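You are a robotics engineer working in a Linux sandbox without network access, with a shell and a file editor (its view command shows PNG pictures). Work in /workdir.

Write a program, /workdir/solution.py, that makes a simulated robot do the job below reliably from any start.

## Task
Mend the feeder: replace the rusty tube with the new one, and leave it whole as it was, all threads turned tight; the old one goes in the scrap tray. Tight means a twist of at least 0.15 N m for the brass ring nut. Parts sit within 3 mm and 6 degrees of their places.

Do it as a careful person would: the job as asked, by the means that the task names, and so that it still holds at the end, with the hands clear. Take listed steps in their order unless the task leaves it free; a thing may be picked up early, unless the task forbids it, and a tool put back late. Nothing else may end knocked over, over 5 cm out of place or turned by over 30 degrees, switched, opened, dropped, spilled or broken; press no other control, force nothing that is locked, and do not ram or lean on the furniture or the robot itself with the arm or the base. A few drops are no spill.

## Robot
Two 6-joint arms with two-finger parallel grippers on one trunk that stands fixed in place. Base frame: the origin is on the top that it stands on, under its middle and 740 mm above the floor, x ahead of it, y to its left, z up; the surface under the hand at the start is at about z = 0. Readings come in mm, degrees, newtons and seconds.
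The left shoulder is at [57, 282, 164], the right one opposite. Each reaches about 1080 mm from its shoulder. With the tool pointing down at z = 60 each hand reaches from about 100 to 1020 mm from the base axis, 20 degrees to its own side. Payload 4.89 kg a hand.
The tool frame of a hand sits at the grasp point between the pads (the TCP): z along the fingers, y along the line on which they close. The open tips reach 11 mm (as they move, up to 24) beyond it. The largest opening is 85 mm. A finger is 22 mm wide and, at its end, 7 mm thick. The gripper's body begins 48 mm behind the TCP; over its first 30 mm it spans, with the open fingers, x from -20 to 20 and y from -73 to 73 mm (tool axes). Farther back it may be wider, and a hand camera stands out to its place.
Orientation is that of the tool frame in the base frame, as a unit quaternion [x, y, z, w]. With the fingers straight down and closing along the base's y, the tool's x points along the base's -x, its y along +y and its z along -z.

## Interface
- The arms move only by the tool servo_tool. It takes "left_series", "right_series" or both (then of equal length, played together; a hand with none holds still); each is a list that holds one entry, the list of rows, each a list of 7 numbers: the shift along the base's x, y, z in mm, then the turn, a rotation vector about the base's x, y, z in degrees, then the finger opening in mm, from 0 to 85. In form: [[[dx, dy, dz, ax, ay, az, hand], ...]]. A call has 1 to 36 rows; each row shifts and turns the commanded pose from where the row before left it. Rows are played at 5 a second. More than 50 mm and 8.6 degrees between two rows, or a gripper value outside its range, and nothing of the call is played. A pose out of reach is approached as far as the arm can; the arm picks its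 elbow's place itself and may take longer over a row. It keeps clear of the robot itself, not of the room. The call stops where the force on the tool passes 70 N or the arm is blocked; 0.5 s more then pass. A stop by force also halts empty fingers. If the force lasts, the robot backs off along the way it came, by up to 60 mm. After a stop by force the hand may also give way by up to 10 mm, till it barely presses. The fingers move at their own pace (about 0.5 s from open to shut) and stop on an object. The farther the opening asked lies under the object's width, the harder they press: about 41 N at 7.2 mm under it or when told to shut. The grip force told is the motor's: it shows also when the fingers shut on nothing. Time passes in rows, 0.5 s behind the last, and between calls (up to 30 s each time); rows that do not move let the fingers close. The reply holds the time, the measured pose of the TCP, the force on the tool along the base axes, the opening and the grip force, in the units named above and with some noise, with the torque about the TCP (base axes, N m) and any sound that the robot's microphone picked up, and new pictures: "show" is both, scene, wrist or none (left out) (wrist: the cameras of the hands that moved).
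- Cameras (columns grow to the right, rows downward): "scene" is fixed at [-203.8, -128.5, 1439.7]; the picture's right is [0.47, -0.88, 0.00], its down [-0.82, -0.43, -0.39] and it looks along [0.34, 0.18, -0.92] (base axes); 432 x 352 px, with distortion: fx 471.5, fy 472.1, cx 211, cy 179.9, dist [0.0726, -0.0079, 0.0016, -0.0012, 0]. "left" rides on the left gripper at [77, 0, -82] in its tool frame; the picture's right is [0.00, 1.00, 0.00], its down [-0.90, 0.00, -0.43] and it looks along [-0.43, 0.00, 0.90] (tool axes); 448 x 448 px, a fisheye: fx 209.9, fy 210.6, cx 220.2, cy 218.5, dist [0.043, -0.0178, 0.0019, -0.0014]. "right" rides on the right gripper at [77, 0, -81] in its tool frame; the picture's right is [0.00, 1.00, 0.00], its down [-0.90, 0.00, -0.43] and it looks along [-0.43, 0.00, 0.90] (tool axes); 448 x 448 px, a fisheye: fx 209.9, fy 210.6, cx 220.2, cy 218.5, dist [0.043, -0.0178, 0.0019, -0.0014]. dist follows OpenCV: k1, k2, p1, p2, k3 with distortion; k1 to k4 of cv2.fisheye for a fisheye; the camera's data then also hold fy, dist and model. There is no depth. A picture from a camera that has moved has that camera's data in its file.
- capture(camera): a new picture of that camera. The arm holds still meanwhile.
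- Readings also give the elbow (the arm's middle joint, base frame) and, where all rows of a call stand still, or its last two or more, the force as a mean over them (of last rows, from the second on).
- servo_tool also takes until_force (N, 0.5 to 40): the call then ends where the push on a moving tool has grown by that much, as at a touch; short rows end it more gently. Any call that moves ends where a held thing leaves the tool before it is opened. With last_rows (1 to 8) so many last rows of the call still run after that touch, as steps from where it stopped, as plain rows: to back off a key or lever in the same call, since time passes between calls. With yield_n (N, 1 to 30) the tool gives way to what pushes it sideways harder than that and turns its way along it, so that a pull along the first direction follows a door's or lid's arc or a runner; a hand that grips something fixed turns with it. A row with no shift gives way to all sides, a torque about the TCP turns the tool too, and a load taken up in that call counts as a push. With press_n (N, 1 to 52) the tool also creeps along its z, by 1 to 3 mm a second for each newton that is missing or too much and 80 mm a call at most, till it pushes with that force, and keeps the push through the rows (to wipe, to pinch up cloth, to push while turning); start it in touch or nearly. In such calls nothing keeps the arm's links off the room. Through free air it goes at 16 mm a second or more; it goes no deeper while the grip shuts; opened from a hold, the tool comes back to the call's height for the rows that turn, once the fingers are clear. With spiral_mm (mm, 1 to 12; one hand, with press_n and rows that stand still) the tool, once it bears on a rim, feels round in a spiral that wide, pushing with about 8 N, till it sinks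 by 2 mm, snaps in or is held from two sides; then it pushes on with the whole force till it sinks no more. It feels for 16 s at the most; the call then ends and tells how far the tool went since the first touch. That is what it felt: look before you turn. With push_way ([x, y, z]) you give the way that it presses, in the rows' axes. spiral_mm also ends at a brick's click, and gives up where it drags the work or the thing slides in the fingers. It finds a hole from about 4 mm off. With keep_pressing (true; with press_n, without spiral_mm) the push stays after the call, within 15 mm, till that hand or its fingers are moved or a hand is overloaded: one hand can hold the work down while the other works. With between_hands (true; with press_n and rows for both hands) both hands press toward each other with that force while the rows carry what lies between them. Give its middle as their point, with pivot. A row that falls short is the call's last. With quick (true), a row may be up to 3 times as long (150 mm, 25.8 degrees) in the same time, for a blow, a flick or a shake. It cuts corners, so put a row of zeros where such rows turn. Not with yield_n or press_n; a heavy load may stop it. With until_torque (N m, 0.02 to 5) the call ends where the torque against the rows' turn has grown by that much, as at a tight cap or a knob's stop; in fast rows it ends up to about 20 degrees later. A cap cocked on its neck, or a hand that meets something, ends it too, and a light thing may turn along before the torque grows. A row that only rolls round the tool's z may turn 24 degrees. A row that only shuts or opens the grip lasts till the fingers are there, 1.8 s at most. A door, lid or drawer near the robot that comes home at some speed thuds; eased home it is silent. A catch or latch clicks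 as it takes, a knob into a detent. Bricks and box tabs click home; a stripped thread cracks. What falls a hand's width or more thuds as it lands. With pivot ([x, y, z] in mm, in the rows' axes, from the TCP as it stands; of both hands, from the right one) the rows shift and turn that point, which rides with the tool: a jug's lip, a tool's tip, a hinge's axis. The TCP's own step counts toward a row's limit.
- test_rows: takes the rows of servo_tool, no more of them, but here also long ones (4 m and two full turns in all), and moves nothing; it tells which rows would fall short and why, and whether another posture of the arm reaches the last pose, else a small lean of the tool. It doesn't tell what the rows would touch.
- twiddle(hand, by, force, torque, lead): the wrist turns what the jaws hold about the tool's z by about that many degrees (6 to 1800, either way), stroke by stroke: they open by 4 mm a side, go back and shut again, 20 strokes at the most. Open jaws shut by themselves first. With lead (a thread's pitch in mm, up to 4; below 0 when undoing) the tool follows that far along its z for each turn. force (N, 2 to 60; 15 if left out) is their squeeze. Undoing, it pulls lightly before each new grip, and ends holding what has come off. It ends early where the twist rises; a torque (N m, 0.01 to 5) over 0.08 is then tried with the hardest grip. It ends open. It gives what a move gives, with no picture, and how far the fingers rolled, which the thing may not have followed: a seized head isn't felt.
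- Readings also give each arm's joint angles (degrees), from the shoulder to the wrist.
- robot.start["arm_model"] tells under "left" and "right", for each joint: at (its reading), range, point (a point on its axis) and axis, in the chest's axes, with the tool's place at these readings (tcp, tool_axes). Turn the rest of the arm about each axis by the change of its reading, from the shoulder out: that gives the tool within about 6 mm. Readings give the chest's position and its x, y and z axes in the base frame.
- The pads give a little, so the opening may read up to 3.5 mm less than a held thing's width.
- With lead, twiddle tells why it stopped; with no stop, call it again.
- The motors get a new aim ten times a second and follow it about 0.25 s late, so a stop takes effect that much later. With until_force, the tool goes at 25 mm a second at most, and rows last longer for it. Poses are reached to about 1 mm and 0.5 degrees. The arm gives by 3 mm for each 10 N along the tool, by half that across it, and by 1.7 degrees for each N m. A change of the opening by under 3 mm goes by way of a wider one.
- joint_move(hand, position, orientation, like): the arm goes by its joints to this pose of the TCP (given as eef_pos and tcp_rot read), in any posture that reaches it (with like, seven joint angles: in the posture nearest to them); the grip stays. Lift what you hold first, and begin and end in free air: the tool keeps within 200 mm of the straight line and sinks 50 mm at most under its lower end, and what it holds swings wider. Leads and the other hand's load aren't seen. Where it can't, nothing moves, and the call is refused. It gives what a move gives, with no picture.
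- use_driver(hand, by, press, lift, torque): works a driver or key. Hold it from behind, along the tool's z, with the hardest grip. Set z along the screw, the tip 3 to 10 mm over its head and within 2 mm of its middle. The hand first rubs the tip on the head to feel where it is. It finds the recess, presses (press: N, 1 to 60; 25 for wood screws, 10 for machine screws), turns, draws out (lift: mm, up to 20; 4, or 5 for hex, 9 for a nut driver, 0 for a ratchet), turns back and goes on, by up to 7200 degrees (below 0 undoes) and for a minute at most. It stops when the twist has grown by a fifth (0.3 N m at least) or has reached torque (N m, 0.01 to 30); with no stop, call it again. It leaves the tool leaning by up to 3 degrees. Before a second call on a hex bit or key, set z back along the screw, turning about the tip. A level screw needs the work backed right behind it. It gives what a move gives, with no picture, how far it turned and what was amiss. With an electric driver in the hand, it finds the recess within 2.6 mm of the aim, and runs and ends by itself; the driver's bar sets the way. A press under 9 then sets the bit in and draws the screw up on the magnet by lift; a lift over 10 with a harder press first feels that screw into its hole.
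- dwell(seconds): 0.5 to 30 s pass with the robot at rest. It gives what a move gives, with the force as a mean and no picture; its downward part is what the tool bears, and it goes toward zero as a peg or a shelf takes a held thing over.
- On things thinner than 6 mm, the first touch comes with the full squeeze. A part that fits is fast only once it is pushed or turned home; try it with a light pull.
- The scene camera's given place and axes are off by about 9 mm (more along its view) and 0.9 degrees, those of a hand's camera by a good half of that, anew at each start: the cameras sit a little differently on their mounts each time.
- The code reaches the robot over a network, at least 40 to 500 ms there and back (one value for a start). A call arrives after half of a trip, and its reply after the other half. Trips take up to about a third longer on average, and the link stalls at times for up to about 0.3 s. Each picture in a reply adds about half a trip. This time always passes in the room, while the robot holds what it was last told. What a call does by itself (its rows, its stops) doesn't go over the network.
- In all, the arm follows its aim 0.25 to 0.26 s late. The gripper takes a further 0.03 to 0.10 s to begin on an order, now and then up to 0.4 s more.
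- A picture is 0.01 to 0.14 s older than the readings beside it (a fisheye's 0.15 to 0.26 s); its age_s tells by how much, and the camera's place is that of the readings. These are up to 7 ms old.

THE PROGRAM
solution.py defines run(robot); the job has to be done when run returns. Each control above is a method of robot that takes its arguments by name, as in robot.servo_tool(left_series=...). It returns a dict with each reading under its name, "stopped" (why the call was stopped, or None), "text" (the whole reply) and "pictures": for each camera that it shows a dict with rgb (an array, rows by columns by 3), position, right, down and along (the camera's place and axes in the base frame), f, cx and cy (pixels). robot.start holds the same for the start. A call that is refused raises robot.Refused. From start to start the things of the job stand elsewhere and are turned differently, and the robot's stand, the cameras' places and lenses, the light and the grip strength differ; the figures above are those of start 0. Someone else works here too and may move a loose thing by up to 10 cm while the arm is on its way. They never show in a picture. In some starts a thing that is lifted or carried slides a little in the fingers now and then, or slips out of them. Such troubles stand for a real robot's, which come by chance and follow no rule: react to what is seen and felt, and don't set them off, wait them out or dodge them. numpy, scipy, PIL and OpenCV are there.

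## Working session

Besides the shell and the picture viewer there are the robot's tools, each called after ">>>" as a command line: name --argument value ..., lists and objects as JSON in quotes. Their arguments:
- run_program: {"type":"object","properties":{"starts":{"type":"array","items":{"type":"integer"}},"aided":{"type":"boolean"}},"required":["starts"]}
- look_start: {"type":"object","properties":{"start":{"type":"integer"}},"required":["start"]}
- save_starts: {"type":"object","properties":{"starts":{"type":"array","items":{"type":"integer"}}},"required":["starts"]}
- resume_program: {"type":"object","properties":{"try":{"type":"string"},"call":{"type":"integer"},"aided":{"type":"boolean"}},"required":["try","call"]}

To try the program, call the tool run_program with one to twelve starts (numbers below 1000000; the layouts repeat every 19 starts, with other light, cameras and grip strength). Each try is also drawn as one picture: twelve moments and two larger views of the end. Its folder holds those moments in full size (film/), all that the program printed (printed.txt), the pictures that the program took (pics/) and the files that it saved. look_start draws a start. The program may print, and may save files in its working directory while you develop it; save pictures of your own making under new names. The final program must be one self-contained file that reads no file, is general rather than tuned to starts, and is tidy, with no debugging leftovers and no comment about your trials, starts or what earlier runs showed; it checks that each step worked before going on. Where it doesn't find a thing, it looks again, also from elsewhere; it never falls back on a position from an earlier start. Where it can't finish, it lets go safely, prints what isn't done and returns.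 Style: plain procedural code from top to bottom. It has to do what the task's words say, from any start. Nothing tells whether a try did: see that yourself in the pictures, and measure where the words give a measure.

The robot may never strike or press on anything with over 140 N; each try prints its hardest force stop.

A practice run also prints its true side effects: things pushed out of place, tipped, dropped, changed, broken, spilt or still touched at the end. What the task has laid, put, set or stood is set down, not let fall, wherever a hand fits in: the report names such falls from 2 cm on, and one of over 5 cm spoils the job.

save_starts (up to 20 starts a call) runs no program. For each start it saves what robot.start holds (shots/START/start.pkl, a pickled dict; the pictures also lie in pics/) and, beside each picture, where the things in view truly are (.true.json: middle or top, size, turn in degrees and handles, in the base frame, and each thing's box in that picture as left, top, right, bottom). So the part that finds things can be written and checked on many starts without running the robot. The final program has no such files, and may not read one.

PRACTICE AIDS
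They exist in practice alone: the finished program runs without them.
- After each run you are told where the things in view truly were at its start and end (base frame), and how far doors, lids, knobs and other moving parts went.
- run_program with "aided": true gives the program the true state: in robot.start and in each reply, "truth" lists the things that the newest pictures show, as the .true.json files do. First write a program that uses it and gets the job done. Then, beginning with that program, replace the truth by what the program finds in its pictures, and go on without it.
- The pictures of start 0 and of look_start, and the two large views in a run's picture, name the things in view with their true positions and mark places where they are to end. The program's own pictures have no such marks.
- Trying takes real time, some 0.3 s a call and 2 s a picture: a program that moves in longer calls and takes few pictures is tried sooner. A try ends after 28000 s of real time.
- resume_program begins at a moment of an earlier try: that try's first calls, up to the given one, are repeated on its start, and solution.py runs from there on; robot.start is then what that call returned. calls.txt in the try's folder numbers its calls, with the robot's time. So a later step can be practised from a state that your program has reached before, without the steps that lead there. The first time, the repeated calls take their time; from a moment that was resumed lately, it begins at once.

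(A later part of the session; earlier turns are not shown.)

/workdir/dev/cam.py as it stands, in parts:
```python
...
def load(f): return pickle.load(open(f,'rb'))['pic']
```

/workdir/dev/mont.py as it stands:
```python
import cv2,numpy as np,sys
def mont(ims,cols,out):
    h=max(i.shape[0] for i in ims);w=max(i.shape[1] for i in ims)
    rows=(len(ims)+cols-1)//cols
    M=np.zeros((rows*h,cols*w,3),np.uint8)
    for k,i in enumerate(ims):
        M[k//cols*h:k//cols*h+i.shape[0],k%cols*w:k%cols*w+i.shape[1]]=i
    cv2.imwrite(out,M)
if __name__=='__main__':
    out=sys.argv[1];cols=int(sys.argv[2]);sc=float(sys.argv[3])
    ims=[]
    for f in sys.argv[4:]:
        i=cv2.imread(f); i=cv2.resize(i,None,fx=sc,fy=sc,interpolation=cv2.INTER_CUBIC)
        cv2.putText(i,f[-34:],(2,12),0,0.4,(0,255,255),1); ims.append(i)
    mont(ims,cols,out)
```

```bash
cd /workdir; ls runs/020_start104; grep -v "  test\|rod tip\|heading_for" runs/020_start104/log.txt | cut -c1-210 | head -90
```

```text
calls.txt
film
film.png
log.txt
pics
printed.txt
solution.py
v001.pkl
v002.pkl
v003.pkl
v004.pkl
v005.pkl
v006.pkl
v007.pkl
v008.pkl
v009.pkl
v010.pkl
v011.pkl
v012.pkl
v013.pkl
v014.pkl
v015.pkl
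v016.pkl
v017.pkl
v018.pkl
v019.pkl
v020.pkl
v021.pkl
v022.pkl
v023.pkl
   8 c5 scan (view1 roof (340 100) 360 138) -> <0.64 (272.3 -137.3 138) h0 u1.0> | p (330 99.6 400.3) y90 F (0.6 0.6 -0.8) T 0 g 84.9 l
  31 c19 calibrate ((view2 view3 view4 view5) (272.3 -137.3)) -> True | p (272.3 -137.6 259.6) y90 F (-0.3 -0.8 -0.3) T 0.02 g 84.9 l
  31 c19 scan (view3 tray (350.1 -137.2 417.8) 360) -> <0.82 (275.9 -307 12) h90 u1.0> | p (272.3 -137.6 259.6) y90 F (-0.3 -0.8 -0.3) T 0.02 g 84.9 l
  31 c19 scan (view2 new tube (329.5 177 482.4) 360) -> <0.71 (229.6 110 12) h0 u1.0> | p (272.3 -137.6 259.6) y90 F (-0.3 -0.8 -0.3) T 0.02 g 84.9 l
  35 c22 on_feeder (nut) -> <0.72 (275.2 -128.1 184) h90 u1.0> | p (274.5 -129.8 260.6) y90 F (-0.2 0.1 0.5) T 0 g 84.9 l
  38 c25 lower (254 4 5) -> False | p (274.5 -129.9 253.9) y90 F (-0.1 1.1 -0.1) T 0 g 46.3 l
  41 c26 lower (224 4 3) -> False | p (275 -130.2 223.6) y90 F (-0.1 0.5 -0.4) T 0 g 46.3 l
  42 c27 close_on (nut 6 184) -> True | p (275 -130.3 223.9) y90 F (0.4 -0.1 0.1) T 0.02 g 6.0 l
  42 c27 grasp (nut <0.72 (274.8 -130 184) h90 u1.0>) -> True | p (275 -130.3 223.9) y90 F (0.4 -0.1 0.1) T 0.02 g 6.0 l
  48 c30 weight () -> 3.3 | p (275 -129.6 229.2) y270 F (0.2 0.4 -3.3) T -0.02 g 6.0 l
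  54 c34 close_on (nut 6 185.5) -> True | p (275.4 -130.3 225.5) y90 F (-0.1 -0.8 0.4) T -0.03 g 6.1 l
  58 c37 weight () -> 4.1 | p (274.9 -129.5 227.6) y270 F (0 0.2 -4.1) T 0.01 g 6.1 l
  64 c41 close_on (nut 6 184.9) -> True | p (274.8 -129.6 225) y90 F (-0.6 0.5 0.1) T -0.01 g 5.9 l
  69 c44 weight () -> 4.5 | p (274.9 -130.2 228.8) y270 F (-0.6 0.2 -4.5) T -0.03 g 5.9 l
  74 c48 close_on (nut 6 186.3) -> True | p (275.1 -130.2 226.5) y90 F (-1.2 0.7 1.2) T -0.03 g 6.0 l
  79 c51 weight () -> 3.9 | p (274.9 -129.7 228.9) y270 F (-0.5 -0.2 -3.9) T 0 g 6.0 l
  84 c55 close_on (nut 6 185.9) -> True | p (274.6 -130.1 226.2) y90 F (-0.7 0.3 1.4) T 0.01 g 6.2 l
  89 c58 weight () -> 3.6 | p (275 -130.3 229.4) y270 F (-0.2 -0.2 -3.6) T 0 g 6.2 l
  95 c62 close_on (nut 6 186.5) -> True | p (275.1 -130 226.9) y90 F (-0.1 1.2 0.5) T 0 g 6.0 l
 100 c65 weight () -> 3.4 | p (275.1 -129.8 230.2) y270 F (0.3 0.5 -3.4) T 0.04 g 6.0 l
 105 c69 close_on (nut 6 186.9) -> True | p (275 -129.8 227.8) y90 F (-0.3 0.5 0) T -0.01 g 5.9 l
 110 c72 weight () -> 3.8 | p (275.1 -129.7 230.5) y270 F (-0.4 0.2 -3.8) T 0.03 g 5.9 l
 115 c76 close_on (nut 6 187.2) -> True | p (275.4 -130.1 228.3) y90 F (-2 0.4 0.8) T -0.04 g 5.9 l
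 120 c79 weight () -> 3.9 | p (275.7 -129.9 230.5) y270 F (-0.9 1.6 -3.9) T 0 g 5.9 l
 125 c83 close_on (nut 6 187.7) -> True | p (275.3 -129.8 229) y90 F (-0.8 0.2 1.2) T 0.01 g 5.9 l
 130 c86 weight () -> 3.6 | p (275.3 -130.1 231.2) y270 F (-0.7 0.4 -3.6) T -0.03 g 5.9 l
 135 c90 close_on (nut 6 187.7) -> True | p (275 -130.3 229.2) y90 F (-0.9 1 0.8) T 0.01 g 5.7 l
 140 c93 weight () -> 3.5 | p (274.8 -130.2 232.2) y270 F (0.5 0.7 -3.5) T 0 g 5.7 l
 145 c97 close_on (nut 6 187.8) -> True | p (275.4 -130.4 229.5) y90 F (-1.8 -0.1 -0.1) T -0.02 g 5.9 l
 150 c100 weight () -> 3.7 | p (274.7 -130.3 232.8) y270 F (-0.3 0 -3.7) T -0.01 g 5.9 l
 155 c104 close_on (nut 6 188) -> True | p (275.1 -130.1 229.9) y90 F (-0.1 0 -0.4) T 0.02 g 6.2 l
 160 c107 weight () -> 3.2 | p (275.1 -129.9 232.4) y270 F (-0.9 -0.4 -3.2) T 0.01 g 6.2 l
 166 c111 close_on (nut 6 188.7) -> True | p (275.2 -130.3 230.7) y90 F (0 -0.1 0.9) T -0.03 g 5.8 l
 170 c114 weight () -> 1.1 | p (275.2 -130.4 234.9) y270 F (0.7 -0.1 -1.1) T 0.01 g 5.8 l
 173 c116 weight () -> 2.3 | p (275.3 -130.3 239) y270 F (0.4 0.3 -2.3) T 0.02 g 5.8 l
 178 c120 close_on (nut 6 188.7) -> True | p (274.8 -130.1 230.7) y90 F (-0.5 0.7 -0.1) T 0.04 g 6.0 l
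 178 c121   !! stopped in row 6 (left hand): the held thing left the tool; the commanded pose is now the measured one [] | p (274.8 -130.1 230.7) y90 F (-0.5 0.7 -0.1) T 0.04 g 6.0 l
 187 c127 on_feeder (nut) -> <0.77 (275.4 -132 184) h90 u1.0> | p (274.7 -130.6 259.7) y90 F (-0.2 0.1 0.1) T 0.01 g 45.6 l
 190 c130 lower (254 4 5) -> False | p (275.7 -129.5 254) y90 F (0.8 0 -0.3) T 0.02 g 45.6 l
 193 c132 lower (224 4 3) -> False | p (274.5 -129.8 224.3) y90 F (-0.3 -0.9 -0.7) T -0.02 g 45.6 l
 194 c133 close_on (nut 6 184) -> True | p (275.3 -129.9 227.8) y90 F (0.7 1 7.9) T 0.01 g 6.0 l
 194 c133 grasp (nut <0.77 (274.8 -130 184) h90 u1.0>) -> True | p (275.3 -129.9 227.8) y90 F (0.7 1 7.9) T 0.01 g 6.0 l
 194 c134   !! stopped in row 7 (left hand): the held thing left the tool; the commanded pose is now the measured one [] | p (275.3 -129.9 227.8) y90 F (0.7 1 7.9) T 0.01 g 6.0 l
 203 c140 on_feeder (nut) -> <0.71 (275.8 -131.2 184) h92 u1.0> | p (274.4 -129.7 260.3) y90 F (0 -0.1 0.1) T -0.01 g 46.7 l
 206 c143 lower (254 4 5) -> False | p (275 -130.7 253.8) y91 F (0.4 -0.4 0) T 0 g 46.7 l
 210 c145 lower (224 4 3) -> False | p (274.9 -129.7 223.2) y91 F (-0.3 0.4 -0.2) T -0.02 g 46.7 l
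 211 c146 close_on (nut 6 184) -> True | p (274.7 -129.9 227.7) y91 F (-1.7 1.8 10.9) T 0.03 g 5.9 l
 211 c146 grasp (nut <0.71 (274.8 -130 184) h92 u1.0>) -> True | p (274.7 -129.9 227.7) y91 F (-1.7 1.8 10.9) T 0.03 g 5.9 l
 211 c147   !! stopped in row 8 (left hand): the held thing left the tool; the commanded pose is now the measured one [] | p (274.7 -129.9 227.7) y91 F (-1.7 1.8 10.9) T 0.03 g 5.9 l
 221 c153 on_feeder (nut) -> <0.71 (275.1 -131.3 184) h92 u1.0> | p (274.9 -130.2 260) y90 F (0.9 -0.5 1.1) T 0 g 46.2 l
 223 c156 lower (254 4 5) -> False | p (274.4 -130.3 253.3) y91 F (-0.5 0.3 -0.1) T -0.01 g 46.2 l
 226 c157 lower (224 4 3) -> False | p (274.4 -129.4 224.8) y91 F (-0.6 0.3 0) T -0.03 g 46.2 l
 232 c164 close_on (nut 6 184) -> True | p (275 -130.3 227.7) y91 F (-0.7 0.3 6.3) T 0 g 5.9 l
 232 c164 grasp (nut <0.71 (274.8 -130 184) h92 u1.0>) -> True | p (275 -130.3 227.7) y91 F (-0.7 0.3 6.3) T 0 g 5.9 l
 232 c165   !! stopped in row 7 (left hand): the held thing left the tool; the commanded pose is now the measured one [] | p (275 -130.3 227.7) y91 F (-0.7 0.3 6.3) T 0 g 5.9 l
 242 c171 on_feeder (nut) -> <0.72 (275.4 -131.6 184) h90 u1.0> | p (275.6 -130 260.4) y90 F (0.7 -0.7 -0.2) T 0.01 g 45.9 l
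 244 c174 lower (254 4 5) -> False | p (274.5 -129.9 254.3) y90 F (0 -0.9 0.1) T 0.03 g 45.9 l
 247 c175 lower (224 4 3) -> False | p (274.7 -129.6 223.5) y90 F (0 -0.4 0.7) T -0.01 g 45.9 l
 248 c176 close_on (nut 6 184) -> True | p (275.3 -129.9 228) y90 F (0.4 0.8 9.8) T 0.01 g 6.1 l
 248 c176 grasp (nut <0.72 (274.8 -130 184) h90 u1.0>) -> True | p (275.3 -129.9 228) y90 F (0.4 0.8 9.8) T 0.01 g 6.1 l
 248 c177   !! stopped in row 7 (left hand): the held thing left the tool; the commanded pose is now the measured one [] | p (275.3 -129.9 228) y90 F (0.4 0.8 9.8) T 0.01 g 6.1 l
 257 c183 on_feeder (cap) -> <0.41 (274.4 -129.1 172) h0 u1.0> | p (274.1 -130.8 229.5) y90 F (-0.2 0.3 0.4) T 0.02 g 46.4 l
 260 c186 lower (227 4 5) -> False | p (274.7 -128.5 227.5) y90 F (-0.5 -0.6 -0.5) T -0.01 g 50.3 l
 264 c189 lower (197 4 3) -> False | p (274 -129 197.1) y90 F (0.7 -0.6 -0.3) T 0 g 50.3 l
 266 c190 close_on (cap 26.5 172) -> True | p (274 -129 197.5) y90 F (-0.7 0.2 0.3) T 0.01 g 27.9 l
 266 c190 grasp (cap <0.41 (274.4 -129.1 172) h0 u1.0>) -> True | p (274 -129 197.5) y90 F (-0.7 0.2 0.3) T 0.01 g 27.9 l
 278 c199   !! None ['heard: thud'] | p (408.7 -139.2 234.5) y90 F (-0.2 0.7 -0.7) T 0.02 g 27.9 l
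 282 c204 DROP cap d129 l0 -> ([128.0, -5.0, 18.0], 0) | p (408.5 -139.1 259.9) y90 F (0.8 -0.1 0.5) T 0.01 g 50.7 l
 294 c218 on_feeder (cap) -> None | p (276 -129.1 229.7) y115 F (0 -0.2 -0.1) T -0.04 g 50.7 l
 300 c223 scan (view16 cap (340 100) 360 None) -> <0.14 (395.5 -129.7 26) h7 u0.0> | p (330.6 98.8 400.2) y90 F (0 -0.8 -0.2) T -0.04 g 50.7 l
 304 c227 scan (view17 cap (340 -180) 360 None) -> <0.18 (395 -142 26) h22 u0.0> | p (330.6 -179.8 400) y90 F (-0.5 -0.9 0.1) T 0.03 g 50.7 l
 308 c231 scan (view18 cap (340 0) 360 None) -> <0.05 (411.1 -136.1 26) h116 u0.0> | p (449.5 -0.6 400.7) y90 F (-0.2 -0.3 -0.9) T -0.03 g 50.7 l
 313 c235 scan (view19 cap (340 280) 360 None) -> <0.00 (339.3 539 26) h23 u0.0> | p (330.6 280.9 399.6) y90 F (-0.3 -0.3 -0.3) T -0.04 g 50.7 l
 318 c239 scan (view20 cap (340 -80) 360 None) -> <0.22 (392.8 -139.6 26) h33 u0.0> | p (190.3 -79.5 400.9) y90 F (0 -0.1 0) T -0.01 g 50.7 l
 324 c243 scan (view21 cap (340 480) 360 None) -> <0.53 (115.8 736.4 14) h52 u0.0> | p (359.5 479.3 399.9) y90 F (-0.1 -0.4 -1) T -0.02 g 50.7 l
 330 c250 scan (view22 cap (120.3 742.2 14) 130) -> <0.20 (203.5 782.6 26) h86 u0.0> | p (120.5 742.3 259.9) y130 F (0.3 0 0.3) T 0.02 g 50.7 l
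 332 c257 scan (view23 cap (120.3 742.2 14) 130) -> <0.17 (52.2 803.2 14) h-2 u0.0> | p (120.5 742.3 259.8) y130 F (-1.1 -0.6 0) T -0.03 g 50.7 l
 332 c257 find (cap) RAISED Stuck('the cap is nowhere to be seen') | p (120.5 742.3 259.8) y130 F (-1.1 -0.6 0) T -0.03 g 50.7 l
 332 c257 pick_up (cap) RAISED Stuck('the cap is nowhere to be seen') | p (120.5 742.3 259.8) y130 F (-1.1 -0.6 0) T -0.03 g 50.7 l
 332 c258   !! None ['left hand out of reach, approached as far as the arm can: row 4 (row 4: joint 6 at its end (1 is at the shoulder); short by 1.0 mm and 4.0 degrees)'] | p (120.5 742.3 259.8) y130 F (-1.1 -
 334 c259   !! None ['left hand out of reach, approached as far as the arm can: row 1 (row 1: joint 6 at its end (1 is at the shoulder); short by 1.0 mm and 6.0 degrees)'] | p (121.5 742.7 260.4) y108 F (-0.2 1
 335 c260   !! None ['left hand out of reach, approached as far as the arm can: row 1 (row 1: joint 6 at its end (1 is at the shoulder); short by 1.0 mm and 6.0 degrees)'] | p (122.6 742.7 260.3) y108 F (0.2 -0
```

```bash
cd /workdir; sed -n 112,150p runs/020_start104/calls.txt | cut -c1-260; cat dev/vm.py; cd dev; python vm.py 3 1 ../runs/020_start104/v00{6,7,8,9}.pkl ../runs/020_start104/v01{1,2}.pkl; python - <<'E'
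import pickle
for i in range(6,14):
    d=pickle.load(open('/workdir/runs/020_start104/v%03d.pkl'%i,'rb'))
    print(i,[ (t['name'],t.get('centre'),t.get('tilt'),t.get('turn')) for t in d['truth'] or [] if 'nut' in t['name'] or 'cap' in t['name']])
E
```

```text
112 167.7 s servo_tool
113 168.5 s servo_tool
114 170.4 s servo_tool
115 171.2 s servo_tool
116 173.2 s servo_tool
117 174.0 s servo_tool
118 175.0 s servo_tool
119 177.3 s servo_tool
120 178.4 s servo_tool
121 180.1 s servo_tool
122 181.3 s servo_tool
123 182.1 s servo_tool
124 185.1 s servo_tool
125 185.9 s servo_tool
126 186.7 s servo_tool
127 186.8 s capture
128 187.7 s servo_tool
129 188.5 s servo_tool
130 189.5 s servo_tool
131 190.3 s servo_tool
132 193.1 s servo_tool
133 194.1 s servo_tool
134 196.0 s servo_tool
135 197.2 s servo_tool
136 198.2 s servo_tool
137 201.7 s servo_tool
138 202.5 s servo_tool
139 203.3 s servo_tool
140 203.4 s capture
141 204.4 s servo_tool
142 205.2 s servo_tool
143 206.2 s servo_tool
144 207.0 s servo_tool
145 209.8 s servo_tool
146 210.8 s servo_tool
147 212.9 s servo_tool
148 213.9 s servo_tool
149 214.8 s servo_tool
150 219.0 s servo_tool
import sys,pickle,cv2,numpy as np
from mont import mont
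ims=[]
for f in sys.argv[3:]:
    D=pickle.load(open(f,'rb')); i=np.ascontiguousarray(D['view']['rgb'][...,::-1]); s=float(sys.argv[2])
    i=cv2.resize(i,None,fx=s,fy=s,interpolation=cv2.INTER_CUBIC); cv2.putText(i,f[-22:],(2,12),0,0.4,(0,255,255),1); ims.append(i)
mont(ims,int(sys.argv[1]),'m.png')
6 [('red rain cap', [275.0, -130.0, 178.0], 0, None), ('brass ring nut', [275.0, -130.0, 206.0], 0, None), ('nut feeder job board', [471.0, 50.0, 11.0], 0, None)]
7 [('red rain cap', [276.0, -130.0, 178.0], 0, None), ('brass ring nut', [275.0, -130.0, 212.0], 0, None), ('nut feeder job board', [471.0, 50.0, 11.0], 0, None)]
8 [('red rain cap', [275.0, -130.0, 178.0], 0, None), ('brass ring nut', [275.0, -130.0, 212.0], 0, None), ('nut feeder job board', [471.0, 50.0, 11.0], 0, None)]
9 [('red rain cap', [276.0, -130.0, 178.0], 0, None), ('brass ring nut', [275.0, -130.0, 212.0], 0, None), ('nut feeder job board', [471.0, 50.0, 11.0], 0, None)]
10 [('red rain cap', [276.0, -130.0, 178.0], 0, None), ('brass ring nut', [275.0, -130.0, 212.0], 0, None), ('nut feeder job board', [471.0, 50.0, 11.0], 0, None)]
11 [('red rain cap', [274.0, -130.0, 178.0], 0, None), ('brass ring nut', [275.0, -130.0, 212.0], 0, None), ('nut feeder job board', [471.0, 50.0, 11.0], 0, None)]
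12 [('red rain cap', [408.0, -140.0, 18.0], 0, None), ('brass ring nut', [409.0, -139.0, 46.0], 0, None), ('nut feeder job board', [471.0, 50.0, 11.0], 0, None)]
13 [('red rain cap', [408.0, -140.0, 18.0], 0, None), ('brass ring nut', [409.0, -139.0, 46.0], 0, None), ('nut feeder job board', [471.0, 50.0, 11.0], 0, None)]
```

View /workdir/dev/m.png

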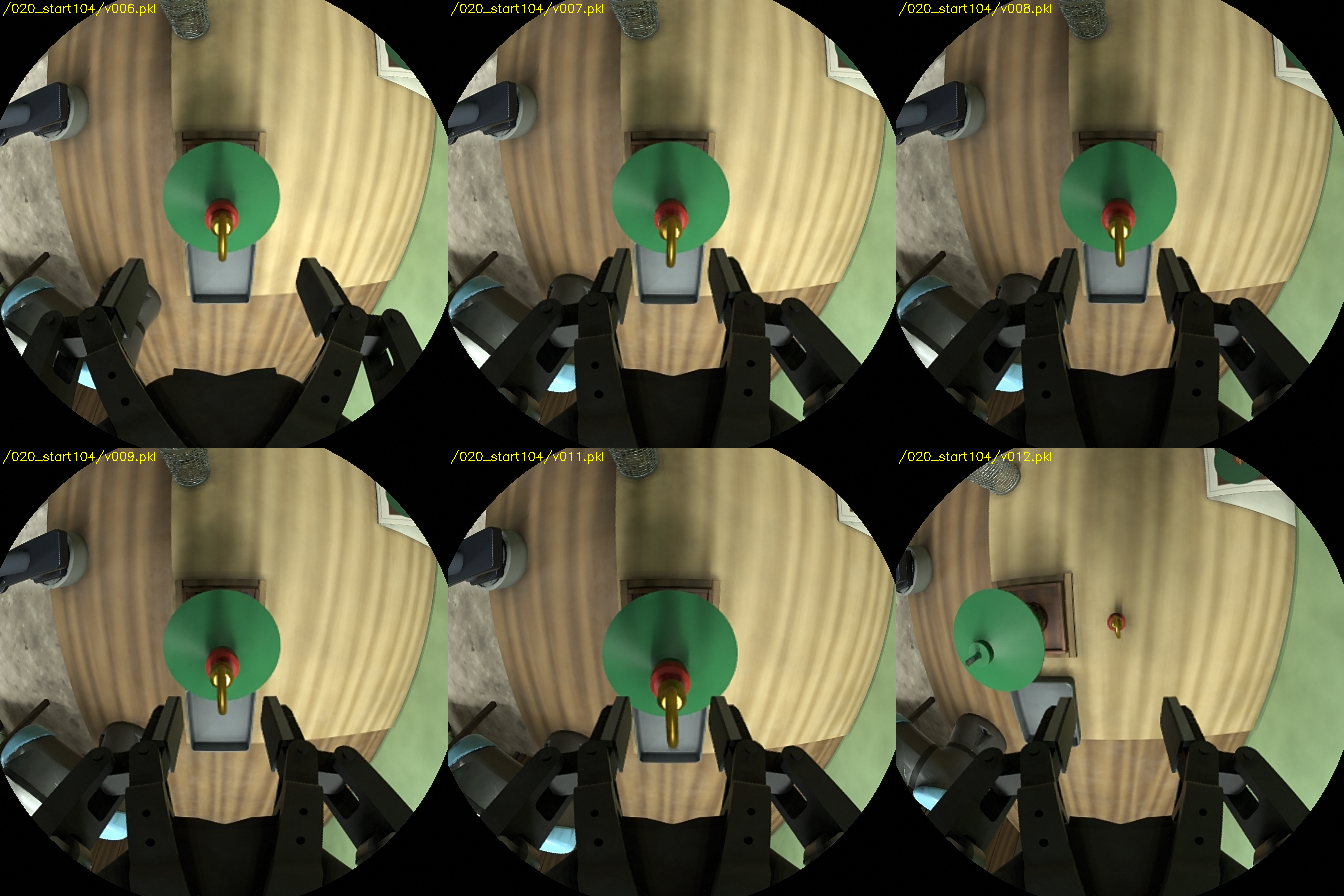

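```bash
cd /workdir; cat > solution.py <<'E'
import numpy as np
def run(robot):
    def pr(tag, r):
        t=[(x['centre'],x.get('turn'),x.get('tilt')) for x in (r.get('truth') or []) if 'ring nut' in x['name']]
        print(tag, r['left_eef_pos'], r['left_finger_gap'], r['left_grip_force'], r['left_contact_force'], r['left_wrist_torque'], r['left_joint angles'][6], r['stopped'], t)
    for i in range(9):
        r = robot.servo_tool(left_series=[[[0,0,0.05,0,0,20,0]]], show='wrist'); pr(i, r)
E
cat dev/res.py; ls runs/020_start104/pics | head -3; cat runs/020_start104/printed.txt | head -30
```

```text
# res.py 'run_dir:pkl_no:code' ...  -> a run() that restores the state of that picture
import sys,pickle,re,numpy as np
out={}
for a in sys.argv[1:]:
    d,n,code=a.split(':',2); D=pickle.load(open('../runs/%s/v%03d.pkl'%(d,int(n)),'rb')); s=D['S']
    line=[l for l in open('../runs/%s/log.txt'%d) if 'view%d '%int(n) in l][0]
    print(d,line[:12],file=sys.stderr)
    out[tuple(np.round(D['tcp'],1).tolist())]=(dict(mount=list(map(float,s['mount'])),wood=list(map(float,s['wood'])),axis=list(map(float,s['axis']))),s['unsettled'],{k:(c,list(map(float,p)),list(map(float,q))) for k,(c,p,q) in D['seen'].items()},code)
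print('''
_RES=%r
def run(robot):
    k=min(_RES,key=lambda k:np.linalg.norm(np.array(k)-robot.start['left_eef_pos'])); s,u,seen,code=_RES[k]
    S.clear(); S.update(hand='left',width=0,depth=0,robot=_Spy(robot),now=robot.start,opening=min(85,round(robot.start['left_finger_gap'])),held=None,unsettled=set(u),**{a:np.array(b) for a,b in s.items()})
    S['seen']={a:Sight(c,np.array(p),Rotation.from_quat(q)) for a,(c,p,q) in seen.items()}
    try: exec(code,globals())
    except (Stuck,Slipped) as e: print('ended',repr(e))
    print('t',S['now']['time'])
'''%out)
000_left.json
000_left.png
000_right.json
!! 180.1 nut left hand): the held thing left the tool; the comman []
!! 196.0 nut left hand): the held thing left the tool; the comman []
!! 212.9 nut left hand): the held thing left the tool; the comman []
!! 234.1 nut left hand): the held thing left the tool; the comman []
!! 250.2 nut left hand): the held thing left the tool; the comman []
FAIL None v0 it does not work out with the nut
FAIL cap d129 l0 -> ([128.0, -5.0, 18.0], 0) v12 the cap is nowhere to be seen
!! 334.1 None  ['left hand out of reach, approached as far as the arm can: row 4 (row 4: joint 6 at its e
!! 334.9 None  ['left hand out of reach, approached as far as the arm can: row 1 (row 1: joint 6 at its e
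!! 335.6 None  ['left hand out of reach, approached as far as the arm can: row 1 (row 1: joint 6 at its e
Traceback (most recent call last):
  File "solution.py", line 1057, in run
    see_through(fetch, name)
    ~~~~~~~~~~~^^^^^^^^^^^^^
  File "solution.py", line 939, in see_through
    if step(name):
       ~~~~^^^^^^
  File "solution.py", line 812, in fetch
    pick_up(name)
    ~~~~~~~^^^^^^
  File "solution.py", line 992, in g
    try: r = f(*a, **k)
             ~^^^^^^^^^
  File "solution.py", line 748, in pick_up
    sight = find(name)
  File "solution.py", line 992, in g
    try: r = f(*a, **k)
             ~^^^^^^^^^
  File "solution.py", line 511, in find
    raise Stuck('the %s is nowhere to be seen' % name)
```

>>> resume_program --try "020_start104" --call 120 --aided true

```text
start 104: the program ran to its end; ended at 186 s after 9 calls; force stops 0; side effects: nf nut is still touched; picture: runs/021_start104/film.png
truly, at the start (base frame, mm): new tube middle [231.0, 111.0, 69.0], turned 123.0 degrees; feeder roof middle [275.0, -130.0, 155.0], turned -90.0 degrees; red rain cap middle [275.0, -130.0, 178.0], turned -90.0 degrees; brass ring nut middle [275.0, -130.0, 206.0], turned -90.0 degrees; rusty tube middle [275.0, -130.0, 81.0], turned -90.0 degrees; scrap tray top [275.0, -308.0, 16.0], turned -90.0 degrees; nut feeder job board middle [471.0, 50.0, 11.0], turned -90.0 degrees
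truly, at the end (base frame, mm): new tube middle [231.0, 111.0, 69.0], turned 123.0 degrees; feeder roof middle [264.0, -131.0, 159.0], turned -91.0 degrees; red rain cap middle [262.0, -131.0, 182.0], turned -96.0 degrees; brass ring nut middle [260.0, -130.0, 216.0], turned 88.0 degrees; scrap tray top [275.0, -308.0, 16.0], turned -90.0 degrees; feeder foot middle [268.0, -130.0, 106.0], turned -90.0 degrees; scrap tray middle [275.0, -308.0, 27.0], turned -90.0 degrees; nut feeder job board middle [471.0, 50.0, 11.0], turned -90.0 degrees
0 [275.0, -130.3, 230.9] 12.1 35.4 [0.8, 0.8, -1.1] [-0.02, -0.02, -0.93] -15.9 None [([275.0, -130.0, 212.0], None, 0)]
1 [275.4, -131.1, 230.9] 20.7 35.9 [2.3, -3.8, -0.7] [-0.11, -0.08, -0.95] 3.9 None [([275.0, -130.0, 213.0], None, 0)]
2 [275.8, -130.0, 231.5] 0.2 30.0 [0.3, -1.7, -0.2] [0.0, -0.04, 0.0] 25.1 None [([265.0, -108.0, 220.0], None, 7)]
3 [275.5, -130.2, 231.1] 0.2 27.7 [0.6, -0.5, -0.2] [0.01, -0.02, 0.0] 25.8 stopped in row 1 (left hand): the held thing left the tool; the commanded pose is now the measured one [([265.0, -109.0, 219.0], None, 7)]
4 [275.9, -130.6, 230.9] 0.2 28.9 [0.5, -1.3, 0.0] [0.0, -0.02, 0.01] 45.7 None [([263.0, -114.0, 219.0], None, 6)]
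5 [275.2, -130.1, 231.1] 0.2 29.3 [0.1, -1.5, 1.1] [0.01, -0.01, 0.0] 65.9 None [([261.0, -118.0, 219.0], None, 5)]
6 [275.5, -130.3, 230.8] 0.2 29.4 [1.2, -1.7, -0.2] [-0.05, -0.02, -0.02] 85.9 None [([260.0, -124.0, 217.0], None, 5)]
7 [276.3, -130.3, 231.7] 0.2 28.7 [1.5, 0.0, 0.7] [-0.02, 0.02, 0.0] 105.5 None [([260.0, -130.0, 216.0], None, 4)]
8 [275.9, -130.2, 231.4] 0.2 29.3 [1.6, 0.5, 0.2] [0.02, 0.0, 0.0] 125.8 None [([260.0, -130.0, 216.0], None, 4)]
```

```bash
cd /workdir; for d in runs/014_* runs/010_* runs/020_* runs/013_* runs/011_*; do [ -f $d/log.txt ] || continue; echo -n "$(basename $d): "; awk '/take_off \(nut|put_down/{exit} /weight/{printf "%s@%s ", $6, $11}' $d/log.txt | tr -d ')' | awk '{n=NF; s=""; for(i=n-3;i<=n;i++) s=s" "$i; print n, s}'; done
```

```text
014_start100: 13  4.4@231.3 4@232.3 0.3@234.5 0.3@238.2
014_start101: 13  3.5@231.5 3.1@232.7 1.3@233.2 0.2@236.6
014_start102: 14  3.7@232.3 4@233.7 -0.1@234.9 0.8@240
014_start103: 13  3.2@231.8 4.3@232.1 0.6@233.7 0.4@237.8
014_start104: 13  4@233.3 4.3@232 -0.1@234.9 0.7@238
014_start105: 14  3.8@233.2 3.5@233.7 0.3@234.8 0.5@239.1
014_start106: 14  3.9@233 4.3@233.1 0.7@234.3 0.9@238.6
014_start107: 13  3.3@231.5 2.9@231.9 0.9@233.4 -0.3@237
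014_start108: 14  3.2@230.9 3.5@232 0.4@232.8 -0.1@237.9
014_start109: 14  3.7@232.9 3.5@234.1 -0.7@235.4 0.8@239.6
014_start110: 14  3.6@232.4 3.5@232.7 0.3@235.5 -0.2@238.8
014_start111: 13  4.1@233.3 3.8@232.9 0.7@234.6 0.3@238.5
020_start0: 14  4.1@233.1 4@231.9 -0.1@235.3 -0.3@238.1
020_start100: 15  4.1@238.6 4.2@233.8 0.8@233.8 0.2@238
020_start101: 13  4.2@231.1 4.1@231.7 1.2@234 -0.8@238.3
020_start102: 14  4.2@233.2 3.8@232.8 1.2@234.8 0.1@238.2
020_start104: 14  3.7@232.8 3.2@232.4 1.1@234.9 2.3@239
020_start105: 14  3.8@231.5 3.7@232.7 1.2@234.1 0.2@238.5
020_start107: 13  4@231.9 4.1@231.5 0.5@233.7 0.9@237.1
020_start108: 13  3.5@231.4 4.6@232.6 -0.2@234 0.6@239
020_start110: 13  4@231 3.5@231.5 -0@234 0.8@237.8
020_start14: 13  3.9@231 3.3@231.7 0.6@233 -0.1@237.7
020_start2: 13  3.5@231.4 4.2@232.5 -0.4@232.9 0.7@237.2
020_start21: 14  3.7@232.1 2.8@232.5 1.2@234.2 0.6@239.3
013_start0: 14  3.7@232 4.7@232.4 0.6@233.5 -0.4@238.6
013_start1: 14  3.4@231.5 3.1@232.1 0.5@234.1 -0.3@237.5
013_start10: 13  4.2@231.7 3.1@232.2 0.3@233.7 -0.1@238.1
013_start11: 13  4@232 3.2@232.8 1.1@235 0.2@238.3
013_start12: 13  2.6@232.3 4.2@230.6 1.1@232.7 1.4@237
013_start13: 14  3.4@231.4 3.7@232.7 -0.3@233 0.3@237.9
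013_start14: 14  3.9@232.1 3.8@233 0.1@234.4 -0@237.8
013_start15: 13  4.2@231.3 4.7@232.7 -0.2@233.4 0.9@238.3
013_start2: 13  3.3@231.6 4.1@232.1 -0@233.9 0.4@237.8
013_start3: 13  3.9@230.2 3.6@231.8 0.4@233 1.2@237
013_start5: 13  4.9@230.7 4.5@231.8 -0.2@233.3 0.1@237.4
013_start9: 13  3.6@232.3 4.1@233 0.5@234.3 0.3@238.5
011_start1: 14  3.1@231.2 2.7@232.1 -1.3@233.4 -0.1@237.2
011_start10: 15  3.7@230.7 4.1@232 -0.2@233.1 0.7@237.4
011_start11: 15  4.6@232.3 3.7@233.9 0.8@234 -0.2@239
011_start12: 15  3.7@231.6 3.7@232.7 -0.2@234.2 0.7@237.9
011_start2: 15  5.1@232.9 4.2@233.3 1.2@235.1 0.9@239.2
011_start3: 15  3.4@232.4 3.7@233.5 -0.2@234.9 -0.7@238.7
011_start4: 15  4.3@232.3 2.8@231.7 0.4@234 -0.2@238.3
011_start5: 14  5.6@231.2 4.2@232.6 1.3@234 1.7@237.8
011_start6: 14  3.2@230.5 3.6@230.8 1.1@232.1 0.1@236.8
011_start7: 15  4@232.9 3@233.4 0.8@234.2 0.6@238.3
011_start8: 16  1.7@233.2 3.7@237.8 -0.1@234.8 0@238.8
011_start9: 16  3.8@232.5 3.8@233.2 -0.1@234.7 1.1@238.9
```

```bash
cd /workdir; cat > solution.py <<'E'
import numpy as np
def run(robot):
    def pr(tag, r):
        t=[(x['name'][:5],x['centre'],x.get('tilt')) for x in (r.get('truth') or []) if 'ring nut' in x['name'] or 'roof' in x['name']]
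        print(tag, r['left_eef_pos'], r['left_finger_gap'], r['left_contact_force'], r['left_wrist_torque'], r['left_joint angles'][6], r['stopped'], t)
    mv=lambda z,a=0,**k: robot.servo_tool(left_series=[[[0,0,z,0,0,a,0]]+[[0,0,0,0,0,0,0]]*6], show='wrist',**k)
    pr('roll',mv(0,4)); pr('roll',mv(0,4)); pr('back',mv(0,-8))
    for i in range(3): pr('up',mv(3))
    pr('roll',mv(0,4)); pr('roll',mv(0,4)); pr('roll',mv(0,4))
    for i in range(2): pr('up',mv(4))
E
```

```text
(no output)
```

>>> resume_program --try "020_start104" --call 120 --aided true

```text
start 104: the program ran to its end; ended at 201 s after 11 calls; force stops 0; side effects: nf nut is still touched; picture: runs/022_start104/film.png
truly, at the start (base frame, mm): new tube middle [231.0, 111.0, 69.0], turned 123.0 degrees; feeder roof middle [275.0, -130.0, 155.0], turned -90.0 degrees; red rain cap middle [275.0, -130.0, 178.0], turned -90.0 degrees; brass ring nut middle [275.0, -130.0, 206.0], turned -90.0 degrees; rusty tube middle [275.0, -130.0, 81.0], turned -90.0 degrees; scrap tray top [275.0, -308.0, 16.0], turned -90.0 degrees; nut feeder job board middle [471.0, 50.0, 11.0], turned -90.0 degrees
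truly, at the end (base frame, mm): new tube middle [231.0, 111.0, 69.0], turned 123.0 degrees; feeder roof middle [275.0, -131.0, 155.0], turned -89.0 degrees; red rain cap middle [274.0, -130.0, 178.0], turned -92.0 degrees; brass ring nut middle [275.0, -130.0, 229.0], turned 102.0 degrees; feeder foot middle [275.0, -130.0, 103.0], turned -90.0 degrees; scrap tray middle [275.0, -308.0, 27.0], turned -90.0 degrees; nut feeder job board middle [471.0, 50.0, 11.0], turned -90.0 degrees
roll [274.9, -129.9, 230.8] 5.9 [0.3, 1.3, -1.0] [0.01, -0.09, -0.29] -31.2 None [('feede', [275.0, -131.0, 155.0], 0), ('brass', [275.0, -130.0, 212.0], 0)]
roll [275.0, -129.8, 230.9] 7.0 [-0.2, -0.4, -0.8] [-0.01, 0.0, -0.78] -27.9 None [('feede', [275.0, -131.0, 155.0], 0), ('brass', [275.0, -130.0, 212.0], 0)]
back [275.0, -129.8, 230.8] 6.1 [-0.2, -0.5, 0.3] [-0.02, 0.01, -0.01] -34.2 None [('feede', [275.0, -131.0, 155.0], 0), ('brass', [275.0, -130.0, 212.0], 0)]
up [275.0, -129.8, 233.8] 6.1 [-0.2, -0.8, -0.4] [0.0, 0.02, 0.01] -34.3 None [('feede', [275.0, -131.0, 155.0], 0), ('brass', [275.0, -130.0, 215.0], 0)]
up [275.1, -129.9, 236.3] 6.1 [-0.4, 0.4, -1.0] [0.0, 0.0, 0.01] -34.3 None [('feede', [275.0, -131.0, 155.0], 0), ('brass', [275.0, -130.0, 218.0], 0)]
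up [275.0, -129.9, 239.9] 6.1 [-0.3, 0.2, -0.6] [-0.02, 0.02, -0.02] -34.3 None [('feede', [275.0, -131.0, 155.0], 0), ('brass', [275.0, -130.0, 221.0], 0)]
roll [275.0, -129.9, 239.7] 6.1 [0.2, -0.9, -0.7] [-0.03, 0.01, -0.01] -30.7 None [('feede', [275.0, -131.0, 155.0], 0), ('brass', [275.0, -130.0, 221.0], 0)]
roll [275.0, -129.8, 239.5] 6.1 [0.6, 0.1, -0.3] [0.02, 0.0, 0.0] -26.6 None [('feede', [275.0, -131.0, 155.0], 0), ('brass', [275.0, -130.0, 221.0], 0)]
roll [275.0, -129.8, 239.7] 6.1 [-0.3, 0.3, -0.6] [-0.01, -0.02, 0.01] -22.5 None [('feede', [275.0, -131.0, 155.0], 0), ('brass', [275.0, -130.0, 221.0], 0)]
up [274.8, -130.0, 243.7] 6.1 [-0.7, -0.4, -0.8] [0.03, 0.01, -0.02] -22.5 None [('feede', [275.0, -131.0, 155.0], 0), ('brass', [275.0, -130.0, 225.0], 0)]
up [275.0, -129.8, 247.5] 6.1 [0.3, -0.3, -0.3] [0.05, 0.01, -0.01] -22.5 None [('feede', [275.0, -131.0, 155.0], 0), ('brass', [275.0, -130.0, 229.0], 0)]
```

```bash
cd /workdir; f(){ awk '/DROP/{p=1} p' runs/020_start$1/log.txt | grep -v "  test\|rod tip\|heading_for\|weight" | sed 's/ T [-0-9.]* g/ g/' | cut -c1-190; }; grep -v "^ \|^Trace" runs/020_start105/printed.txt | cut -c1-150 | uniq -f2 | head -20; echo; f 105 | grep -n "hardest" | head -2 | cut -c1-300; f 105 | grep -v hardest | head -70
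```

```text
!! 217.6 cap (left hand): the arm was blocked (forearm on somethi ['the left forearm leant on something, up to 109 N', 'hardest press of base, trunk o
!! 218.8 cap  ['hardest press of base, trunk or arm so far: 54 N']
!! 219.9 None  ['heard: thud', 'hardest press of base, trunk or arm so far: 54 N']
!! 221.4 None  ['hardest press of base, trunk or arm so far: 54 N']
ok cap d150 l85 -> ([158.0, 16.0, 18.0], 180) 40s
!! 267.9 cap  ['hardest press of base, trunk or arm so far: 54 N']
!! 274.0 cap (left hand): the arm was blocked (forearm on somethi ['the left forearm leant on something, up to 81 N', 'hardest press of base, trunk or
!! 275.2 cap  ['hardest press of base, trunk or arm so far: 54 N']
!! 276.3 None  ['heard: thud', 'hardest press of base, trunk or arm so far: 54 N']
!! 277.9 None  ['hardest press of base, trunk or arm so far: 54 N']
ok cap d150 l85 -> ([156.0, -4.0, 18.0], 0) 42s
!! 326.7 cap  ['hardest press of base, trunk or arm so far: 54 N']
!! 334.1 cap left hand): the force on the tool changed by as much ['hardest press of base, trunk or arm so far: 54 N']
!! 335.1 None  ['hardest press of base, trunk or arm so far: 54 N']
!! 355.3 roof  ['hardest press of base, trunk or arm so far: 54 N']
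!! 366.8 None  ['hardest press of base, trunk or arm so far: 54 N']
ok roof d176 l85 -> ([176.0, -116.0, 29.0], 0) 40s
!! 415.0 roof  ['hardest press of base, trunk or arm so far: 54 N']
!! 425.2 None  ['heard: thud', 'hardest press of base, trunk or arm so far: 54 N']
!! 426.8 None  ['hardest press of base, trunk or arm so far: 54 N']

2: 226 c154   !! None ['hardest press of base, trunk or arm so far: 54 N'] | p (377.5 31.3 260.6) y90 F (0.4 0.8 -0.7) g 50.8 l
3: 228 c155   !! None ['hardest press of base, trunk or arm so far: 54 N'] | p (223.9 20.4 260.6) y90 F (-0.4 -0.6 0.8) g 50.8 l
 226 c153 DROP cap d150 l85 -> ([158.0, 16.0, 18.0], 180) | p (377.5 31.3 260.6) y90 F (0.4 0.8 -0.7) g 50.8 l
 239 c167 on_feeder (cap) -> None | p (224.9 19.6 229.2) y115 F (0.3 0.7 -1.5) g 50.8 l
 244 c172 scan (view12 cap (340 100) 360 None) -> <0.64 (383.5 30.7 26) h110 u0.0> | p (329.7 100.3 400.1) y90 F (-0.5 0 0.1) g 50.8 l
 248 c177 scan (view13 cap (381 37.6 26) 130) -> <0.69 (382.4 34.5 12) h0 u1.0> | p (380.8 38.9 260.6) y90 F (-0.1 -0.5 0.6) g 50.8 l
 248 c177 find (cap) -> <0.69 (382.4 34.5 12) h0 u1.0> | p (380.8 38.9 260.6) y90 F (-0.1 -0.5 0.6) g 50.8 l
 258 c181 lower (87 4 5) -> False | p (382.2 33.7 87.1) y90 F (-0.3 0.7 1.2) g 50.8 l
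 260 c186 lower (87 4 5) -> False | p (381.9 34.5 86.7) y90 F (-0.1 0.4 -0.2) g 50.8 l
 263 c188 lower (67 4 5) -> False | p (382.1 34.2 67.1) y90 F (-0.2 -0.3 0.7) g 50.8 l
 266 c189 lower (37 4 3) -> False | p (381.7 34.7 36.7) y90 F (-0.3 0.2 -0.1) g 50.8 l
 266 c190 close_on (cap 26.5 12) -> True | p (381.7 34.7 36.9) y90 F (0 -0.1 0.9) g 27.9 l
 266 c190 grasp (cap <0.81 (381.8 34.5 12) h0 u1.0>) -> True | p (381.7 34.7 36.9) y90 F (0 -0.1 0.9) g 27.9 l
 266 c190 pick_up (cap) -> None | p (381.7 34.7 36.9) y90 F (0 -0.1 0.9) g 27.9 l
 271 c195   !! stopped in row 11 (left hand): the arm was blocked (forearm on something outside); the commanded pose is now the measured one ['the left forearm leant on something, up to 81 N
 283 c202 DROP cap d150 l85 -> ([156.0, -4.0, 18.0], 0) | p (377 1.9 260.8) y90 F (0.1 0.5 0.1) g 50.7 l
 295 c216 on_feeder (cap) -> None | p (224.6 20.5 229.1) y115 F (0.2 -1.4 -0.6) g 50.7 l
 300 c221 scan (view19 cap (340 100) 360 None) -> <0.60 (383.2 13.5 26) h138 u0.0> | p (330.3 99.8 399.4) y90 F (-0.5 -0.1 0.2) g 50.7 l
 304 c226 scan (view20 cap (377.8 18.4 26) 130) -> <0.69 (380.5 15.1 12) h0 u1.0> | p (377.2 20 260.6) y90 F (-1 0.4 0.4) g 50.7 l
 304 c226 find (cap) -> <0.69 (380.5 15.1 12) h0 u1.0> | p (377.2 20 260.6) y90 F (-1 0.4 0.4) g 50.7 l
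 313 c230 lower (87 4 5) -> False | p (381.5 15.1 86.3) y90 F (-0.1 0.4 -0.2) g 50.7 l
 316 c235 lower (87 4 5) -> False | p (380.1 15.7 86.9) y90 F (-0.5 0.2 0.9) g 50.7 l
 318 c237 lower (67 4 5) -> False | p (379.9 16.1 67.7) y90 F (0.1 0.7 -0.2) g 50.7 l
 321 c238 lower (37 4 3) -> False | p (379.5 15.9 36.8) y90 F (0.1 -1.2 -0.2) g 50.7 l
 325 c242 close_on (cap 26.5 12) -> True | p (379.9 15.8 37) y90 F (-0.1 -0.1 -0.3) g 27.4 l
 325 c242 grasp (cap <0.79 (380.1 15.7 12) h0 u1.0>) -> True | p (379.9 15.8 37) y90 F (-0.1 -0.1 -0.3) g 27.4 l
 325 c242 pick_up (cap) -> None | p (379.9 15.8 37) y90 F (-0.1 -0.1 -0.3) g 27.4 l
 332 c249 lower (45 3 5) -> False | p (475 -10.3 45.8) y90 F (0.4 -0.4 -0.2) g 27.4 l
 334 c250 lower (22 2.5 2) -> True | p (474.7 -10.3 37) y90 F (0.2 0.2 0.5) g 27.4 l
 336 c252 put_down ((474.1 -9.9)) -> True | p (474.8 -9 82.2) y90 F (-1.1 -0.2 0.6) g 50.9 l
 342 c257 on_feeder (roof) -> <0.85 (224 19.6 138) h0 u1.0> | p (223.8 20 230.2) y90 F (0.4 -0.4 -0.1) g 51.0 l
 345 c260 lower (218 4 5) -> False | p (224.6 20.6 218) y90 F (0.3 0.7 -0.1) g 48.7 l
 348 c261 lower (188 4 3) -> False | p (223.7 20.5 187.6) y90 F (0.5 -0.4 0.2) g 48.7 l
 354 c267 close_on (roof 25 138) -> True | p (224.9 19.9 187.6) y90 F (-0.3 1.3 -0.8) g 24.7 l
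 354 c267 grasp (roof <0.85 (224.6 20.2 138) h0 u1.0>) -> True | p (224.9 19.9 187.6) y90 F (-0.3 1.3 -0.8) g 24.7 l
 374 c280 DROP roof d176 l85 -> ([176.0, -116.0, 29.0], 0) | p (401 -4.7 260.9) y90 F (0.5 0 -0.9) g 49.2 l
 386 c294 on_feeder (roof) -> None | p (224.7 20.7 230.3) y115 F (-0.2 0 -0.5) g 49.2 l
 391 c299 scan (view27 roof (340 100) 360 None) -> <0.92 (401 -99 12) h0 u1.0> | p (330.1 99.2 400) y90 F (0.3 -0.7 -0.4) g 49.2 l
 395 c304 scan (view28 roof (401 -99 29.2) 130) -> <0.94 (400.9 -96.8 12) h0 u1.0> | p (400.2 -98.2 260.2) y50 F (-0.3 0.4 0.5) g 49.2 l
 395 c304 find (roof) -> <0.94 (400.9 -96.8 12) h0 u1.0> | p (400.2 -98.2 260.2) y50 F (-0.3 0.4 0.5) g 49.2 l
 404 c308 lower (112 4 5) -> False | p (401.4 -97.4 113.1) y50 F (0.3 -0.5 0.2) g 49.2 l
 408 c314 lower (112 4 5) -> False | p (401.1 -96.4 111.7) y50 F (0.3 -0.1 0.2) g 49.2 l
 410 c316 lower (92 4 5) -> False | p (401.1 -96.4 92) y50 F (0.6 0.2 -0.3) g 49.2 l
 413 c317 lower (62 4 3) -> False | p (400.9 -96.1 62.2) y50 F (-0.5 -0.7 0) g 49.2 l
 414 c318 close_on (roof 25 12) -> True | p (400.9 -96.2 62.3) y50 F (0 0.5 0.1) g 25.4 l
 414 c318 grasp (roof <0.95 (400.9 -96.3 12) h0 u1.0>) -> True | p (400.9 -96.2 62.3) y50 F (0 0.5 0.1) g 25.4 l
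 414 c318 pick_up (roof) -> None | p (400.9 -96.2 62.3) y50 F (0 0.5 0.1) g 25.4 l
 428 c330 DROP roof d118 l0 -> ([122.0, 7.0, 34.0], 5) | p (342.7 26.6 259.2) y90 F (0.1 -0.5 0.2) g 49.0 l
 441 c344 on_feeder (roof) -> None | p (225 19.9 230.5) y115 F (0.1 0.3 -0.2) g 49.0 l
 446 c349 scan (view34 roof (340 100) 360 None) -> <0.94 (344.8 24.6 12) h0 u1.0> | p (329.9 99.8 400.7) y90 F (0.7 -0.3 0) g 49.0 l
 450 c354 scan (view35 roof (344.8 24.6 29.2) 130) -> <0.89 (343.5 26.3 12) h0 u1.0> | p (344.7 25.7 259.8) y50 F (0.7 0.4 0.1) g 49.0 l
 450 c354 find (roof) -> <0.89 (343.5 26.3 12) h0 u1.0> | p (344.7 25.7 259.8) y50 F (0.7 0.4 0.1) g 49.0 l
 459 c358 lower (112 4 5) -> False | p (344 25.9 111.9) y50 F (0.6 -0.5 0.9) g 49.0 l
 463 c364 lower (101.6 4 5) -> False | p (352.8 42.4 101.4) y50 F (0.4 -1.2 0.6) g 49.0 l
 465 c366 lower (81.6 4 5) -> False | p (352.8 42.2 81.7) y50 F (-0.3 0.1 -0.2) g 49.0 l
 468 c368 lower (51.6 4 3) -> True | p (353.4 41.9 62.8) y50 F (-0.2 -0.3 1.1) g 34.5 l
 469 c369 grasp (roof <0.70 (353 42 46) h0 u-1.0>) -> False | p (352.9 42.1 102.1) y50 F (-0.1 -0.2 0.3) g 34.5 l
 472 c373 scan (view37 roof (353 42 28.8) 130) -> <0.87 (343.1 26.2 12) h0 u1.0> | p (353.2 42.5 260.4) y50 F (0.9 0.3 0.6) g 34.5 l
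 472 c373 find (roof) -> <0.87 (343.1 26.2 12) h0 u1.0> | p (353.2 42.5 260.4) y50 F (0.9 0.3 0.6) g 34.5 l
 481 c377 lower (112 4 5) -> False | p (342.9 25.1 111.5) y50 F (0 0.7 0) g 49.3 l
 485 c383 lower (101.6 4 5) -> False | p (351.8 43.3 101.6) y50 F (-0.1 0.2 0.5) g 49.3 l
 487 c385 lower (81.6 4 5) -> False | p (351.9 42.9 80.9) y50 F (0.1 0 0.4) g 49.3 l
 492 c388 lower (51.6 4 3) -> True | p (352.7 41.4 62.8) y50 F (-0.2 0.1 -0.5) g 34.4 l
 493 c389 grasp (roof <0.70 (352.1 42.1 46) h0 u-1.0>) -> False | p (352.3 42 102.9) y50 F (-0.4 -1.2 -0.1) g 34.4 l
 495 c393 scan (view39 roof (352.1 42.1 28.8) 130) -> <0.86 (342 27.3 12) h0 u1.0> | p (351.6 41.9 258.4) y50 F (0 0.2 0.5) g 34.4 l
 495 c393 find (roof) -> <0.86 (342 27.3 12) h0 u1.0> | p (351.6 41.9 258.4) y50 F (0 0.2 0.5) g 34.4 l
 504 c397 lower (112 4 5) -> False | p (342.5 27.1 112.7) y50 F (0.1 0.3 0.3) g 49.2 l
 508 c403 lower (101.6 4 5) -> False | p (351.8 43.7 101.6) y50 F (0.4 0.5 1.2) g 49.2 l
 510 c405 lower (81.6 4 5) -> False | p (351.3 43.1 81.9) y50 F (0.1 0.6 -0.2) g 49.2 l
 514 c407 lower (51.6 4 3) -> True | p (351.5 42.7 62.7) y50 F (0.1 0.7 0.9) g 34.6 l
 515 c408 grasp (roof <0.70 (351.3 43.2 46) h0 u-1.0>) -> False | p (351.3 43 102.1) y50 F (-0.5 -0.4 0.7) g 34.6 l
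 518 c412 scan (view41 roof (351.3 43.2 28.8) 130) -> <0.86 (341.2 27.6 12) h0 u1.0> | p (351.5 44.1 259.8) y50 F (-0.4 -0.4 0.1) g 34.6 l
```

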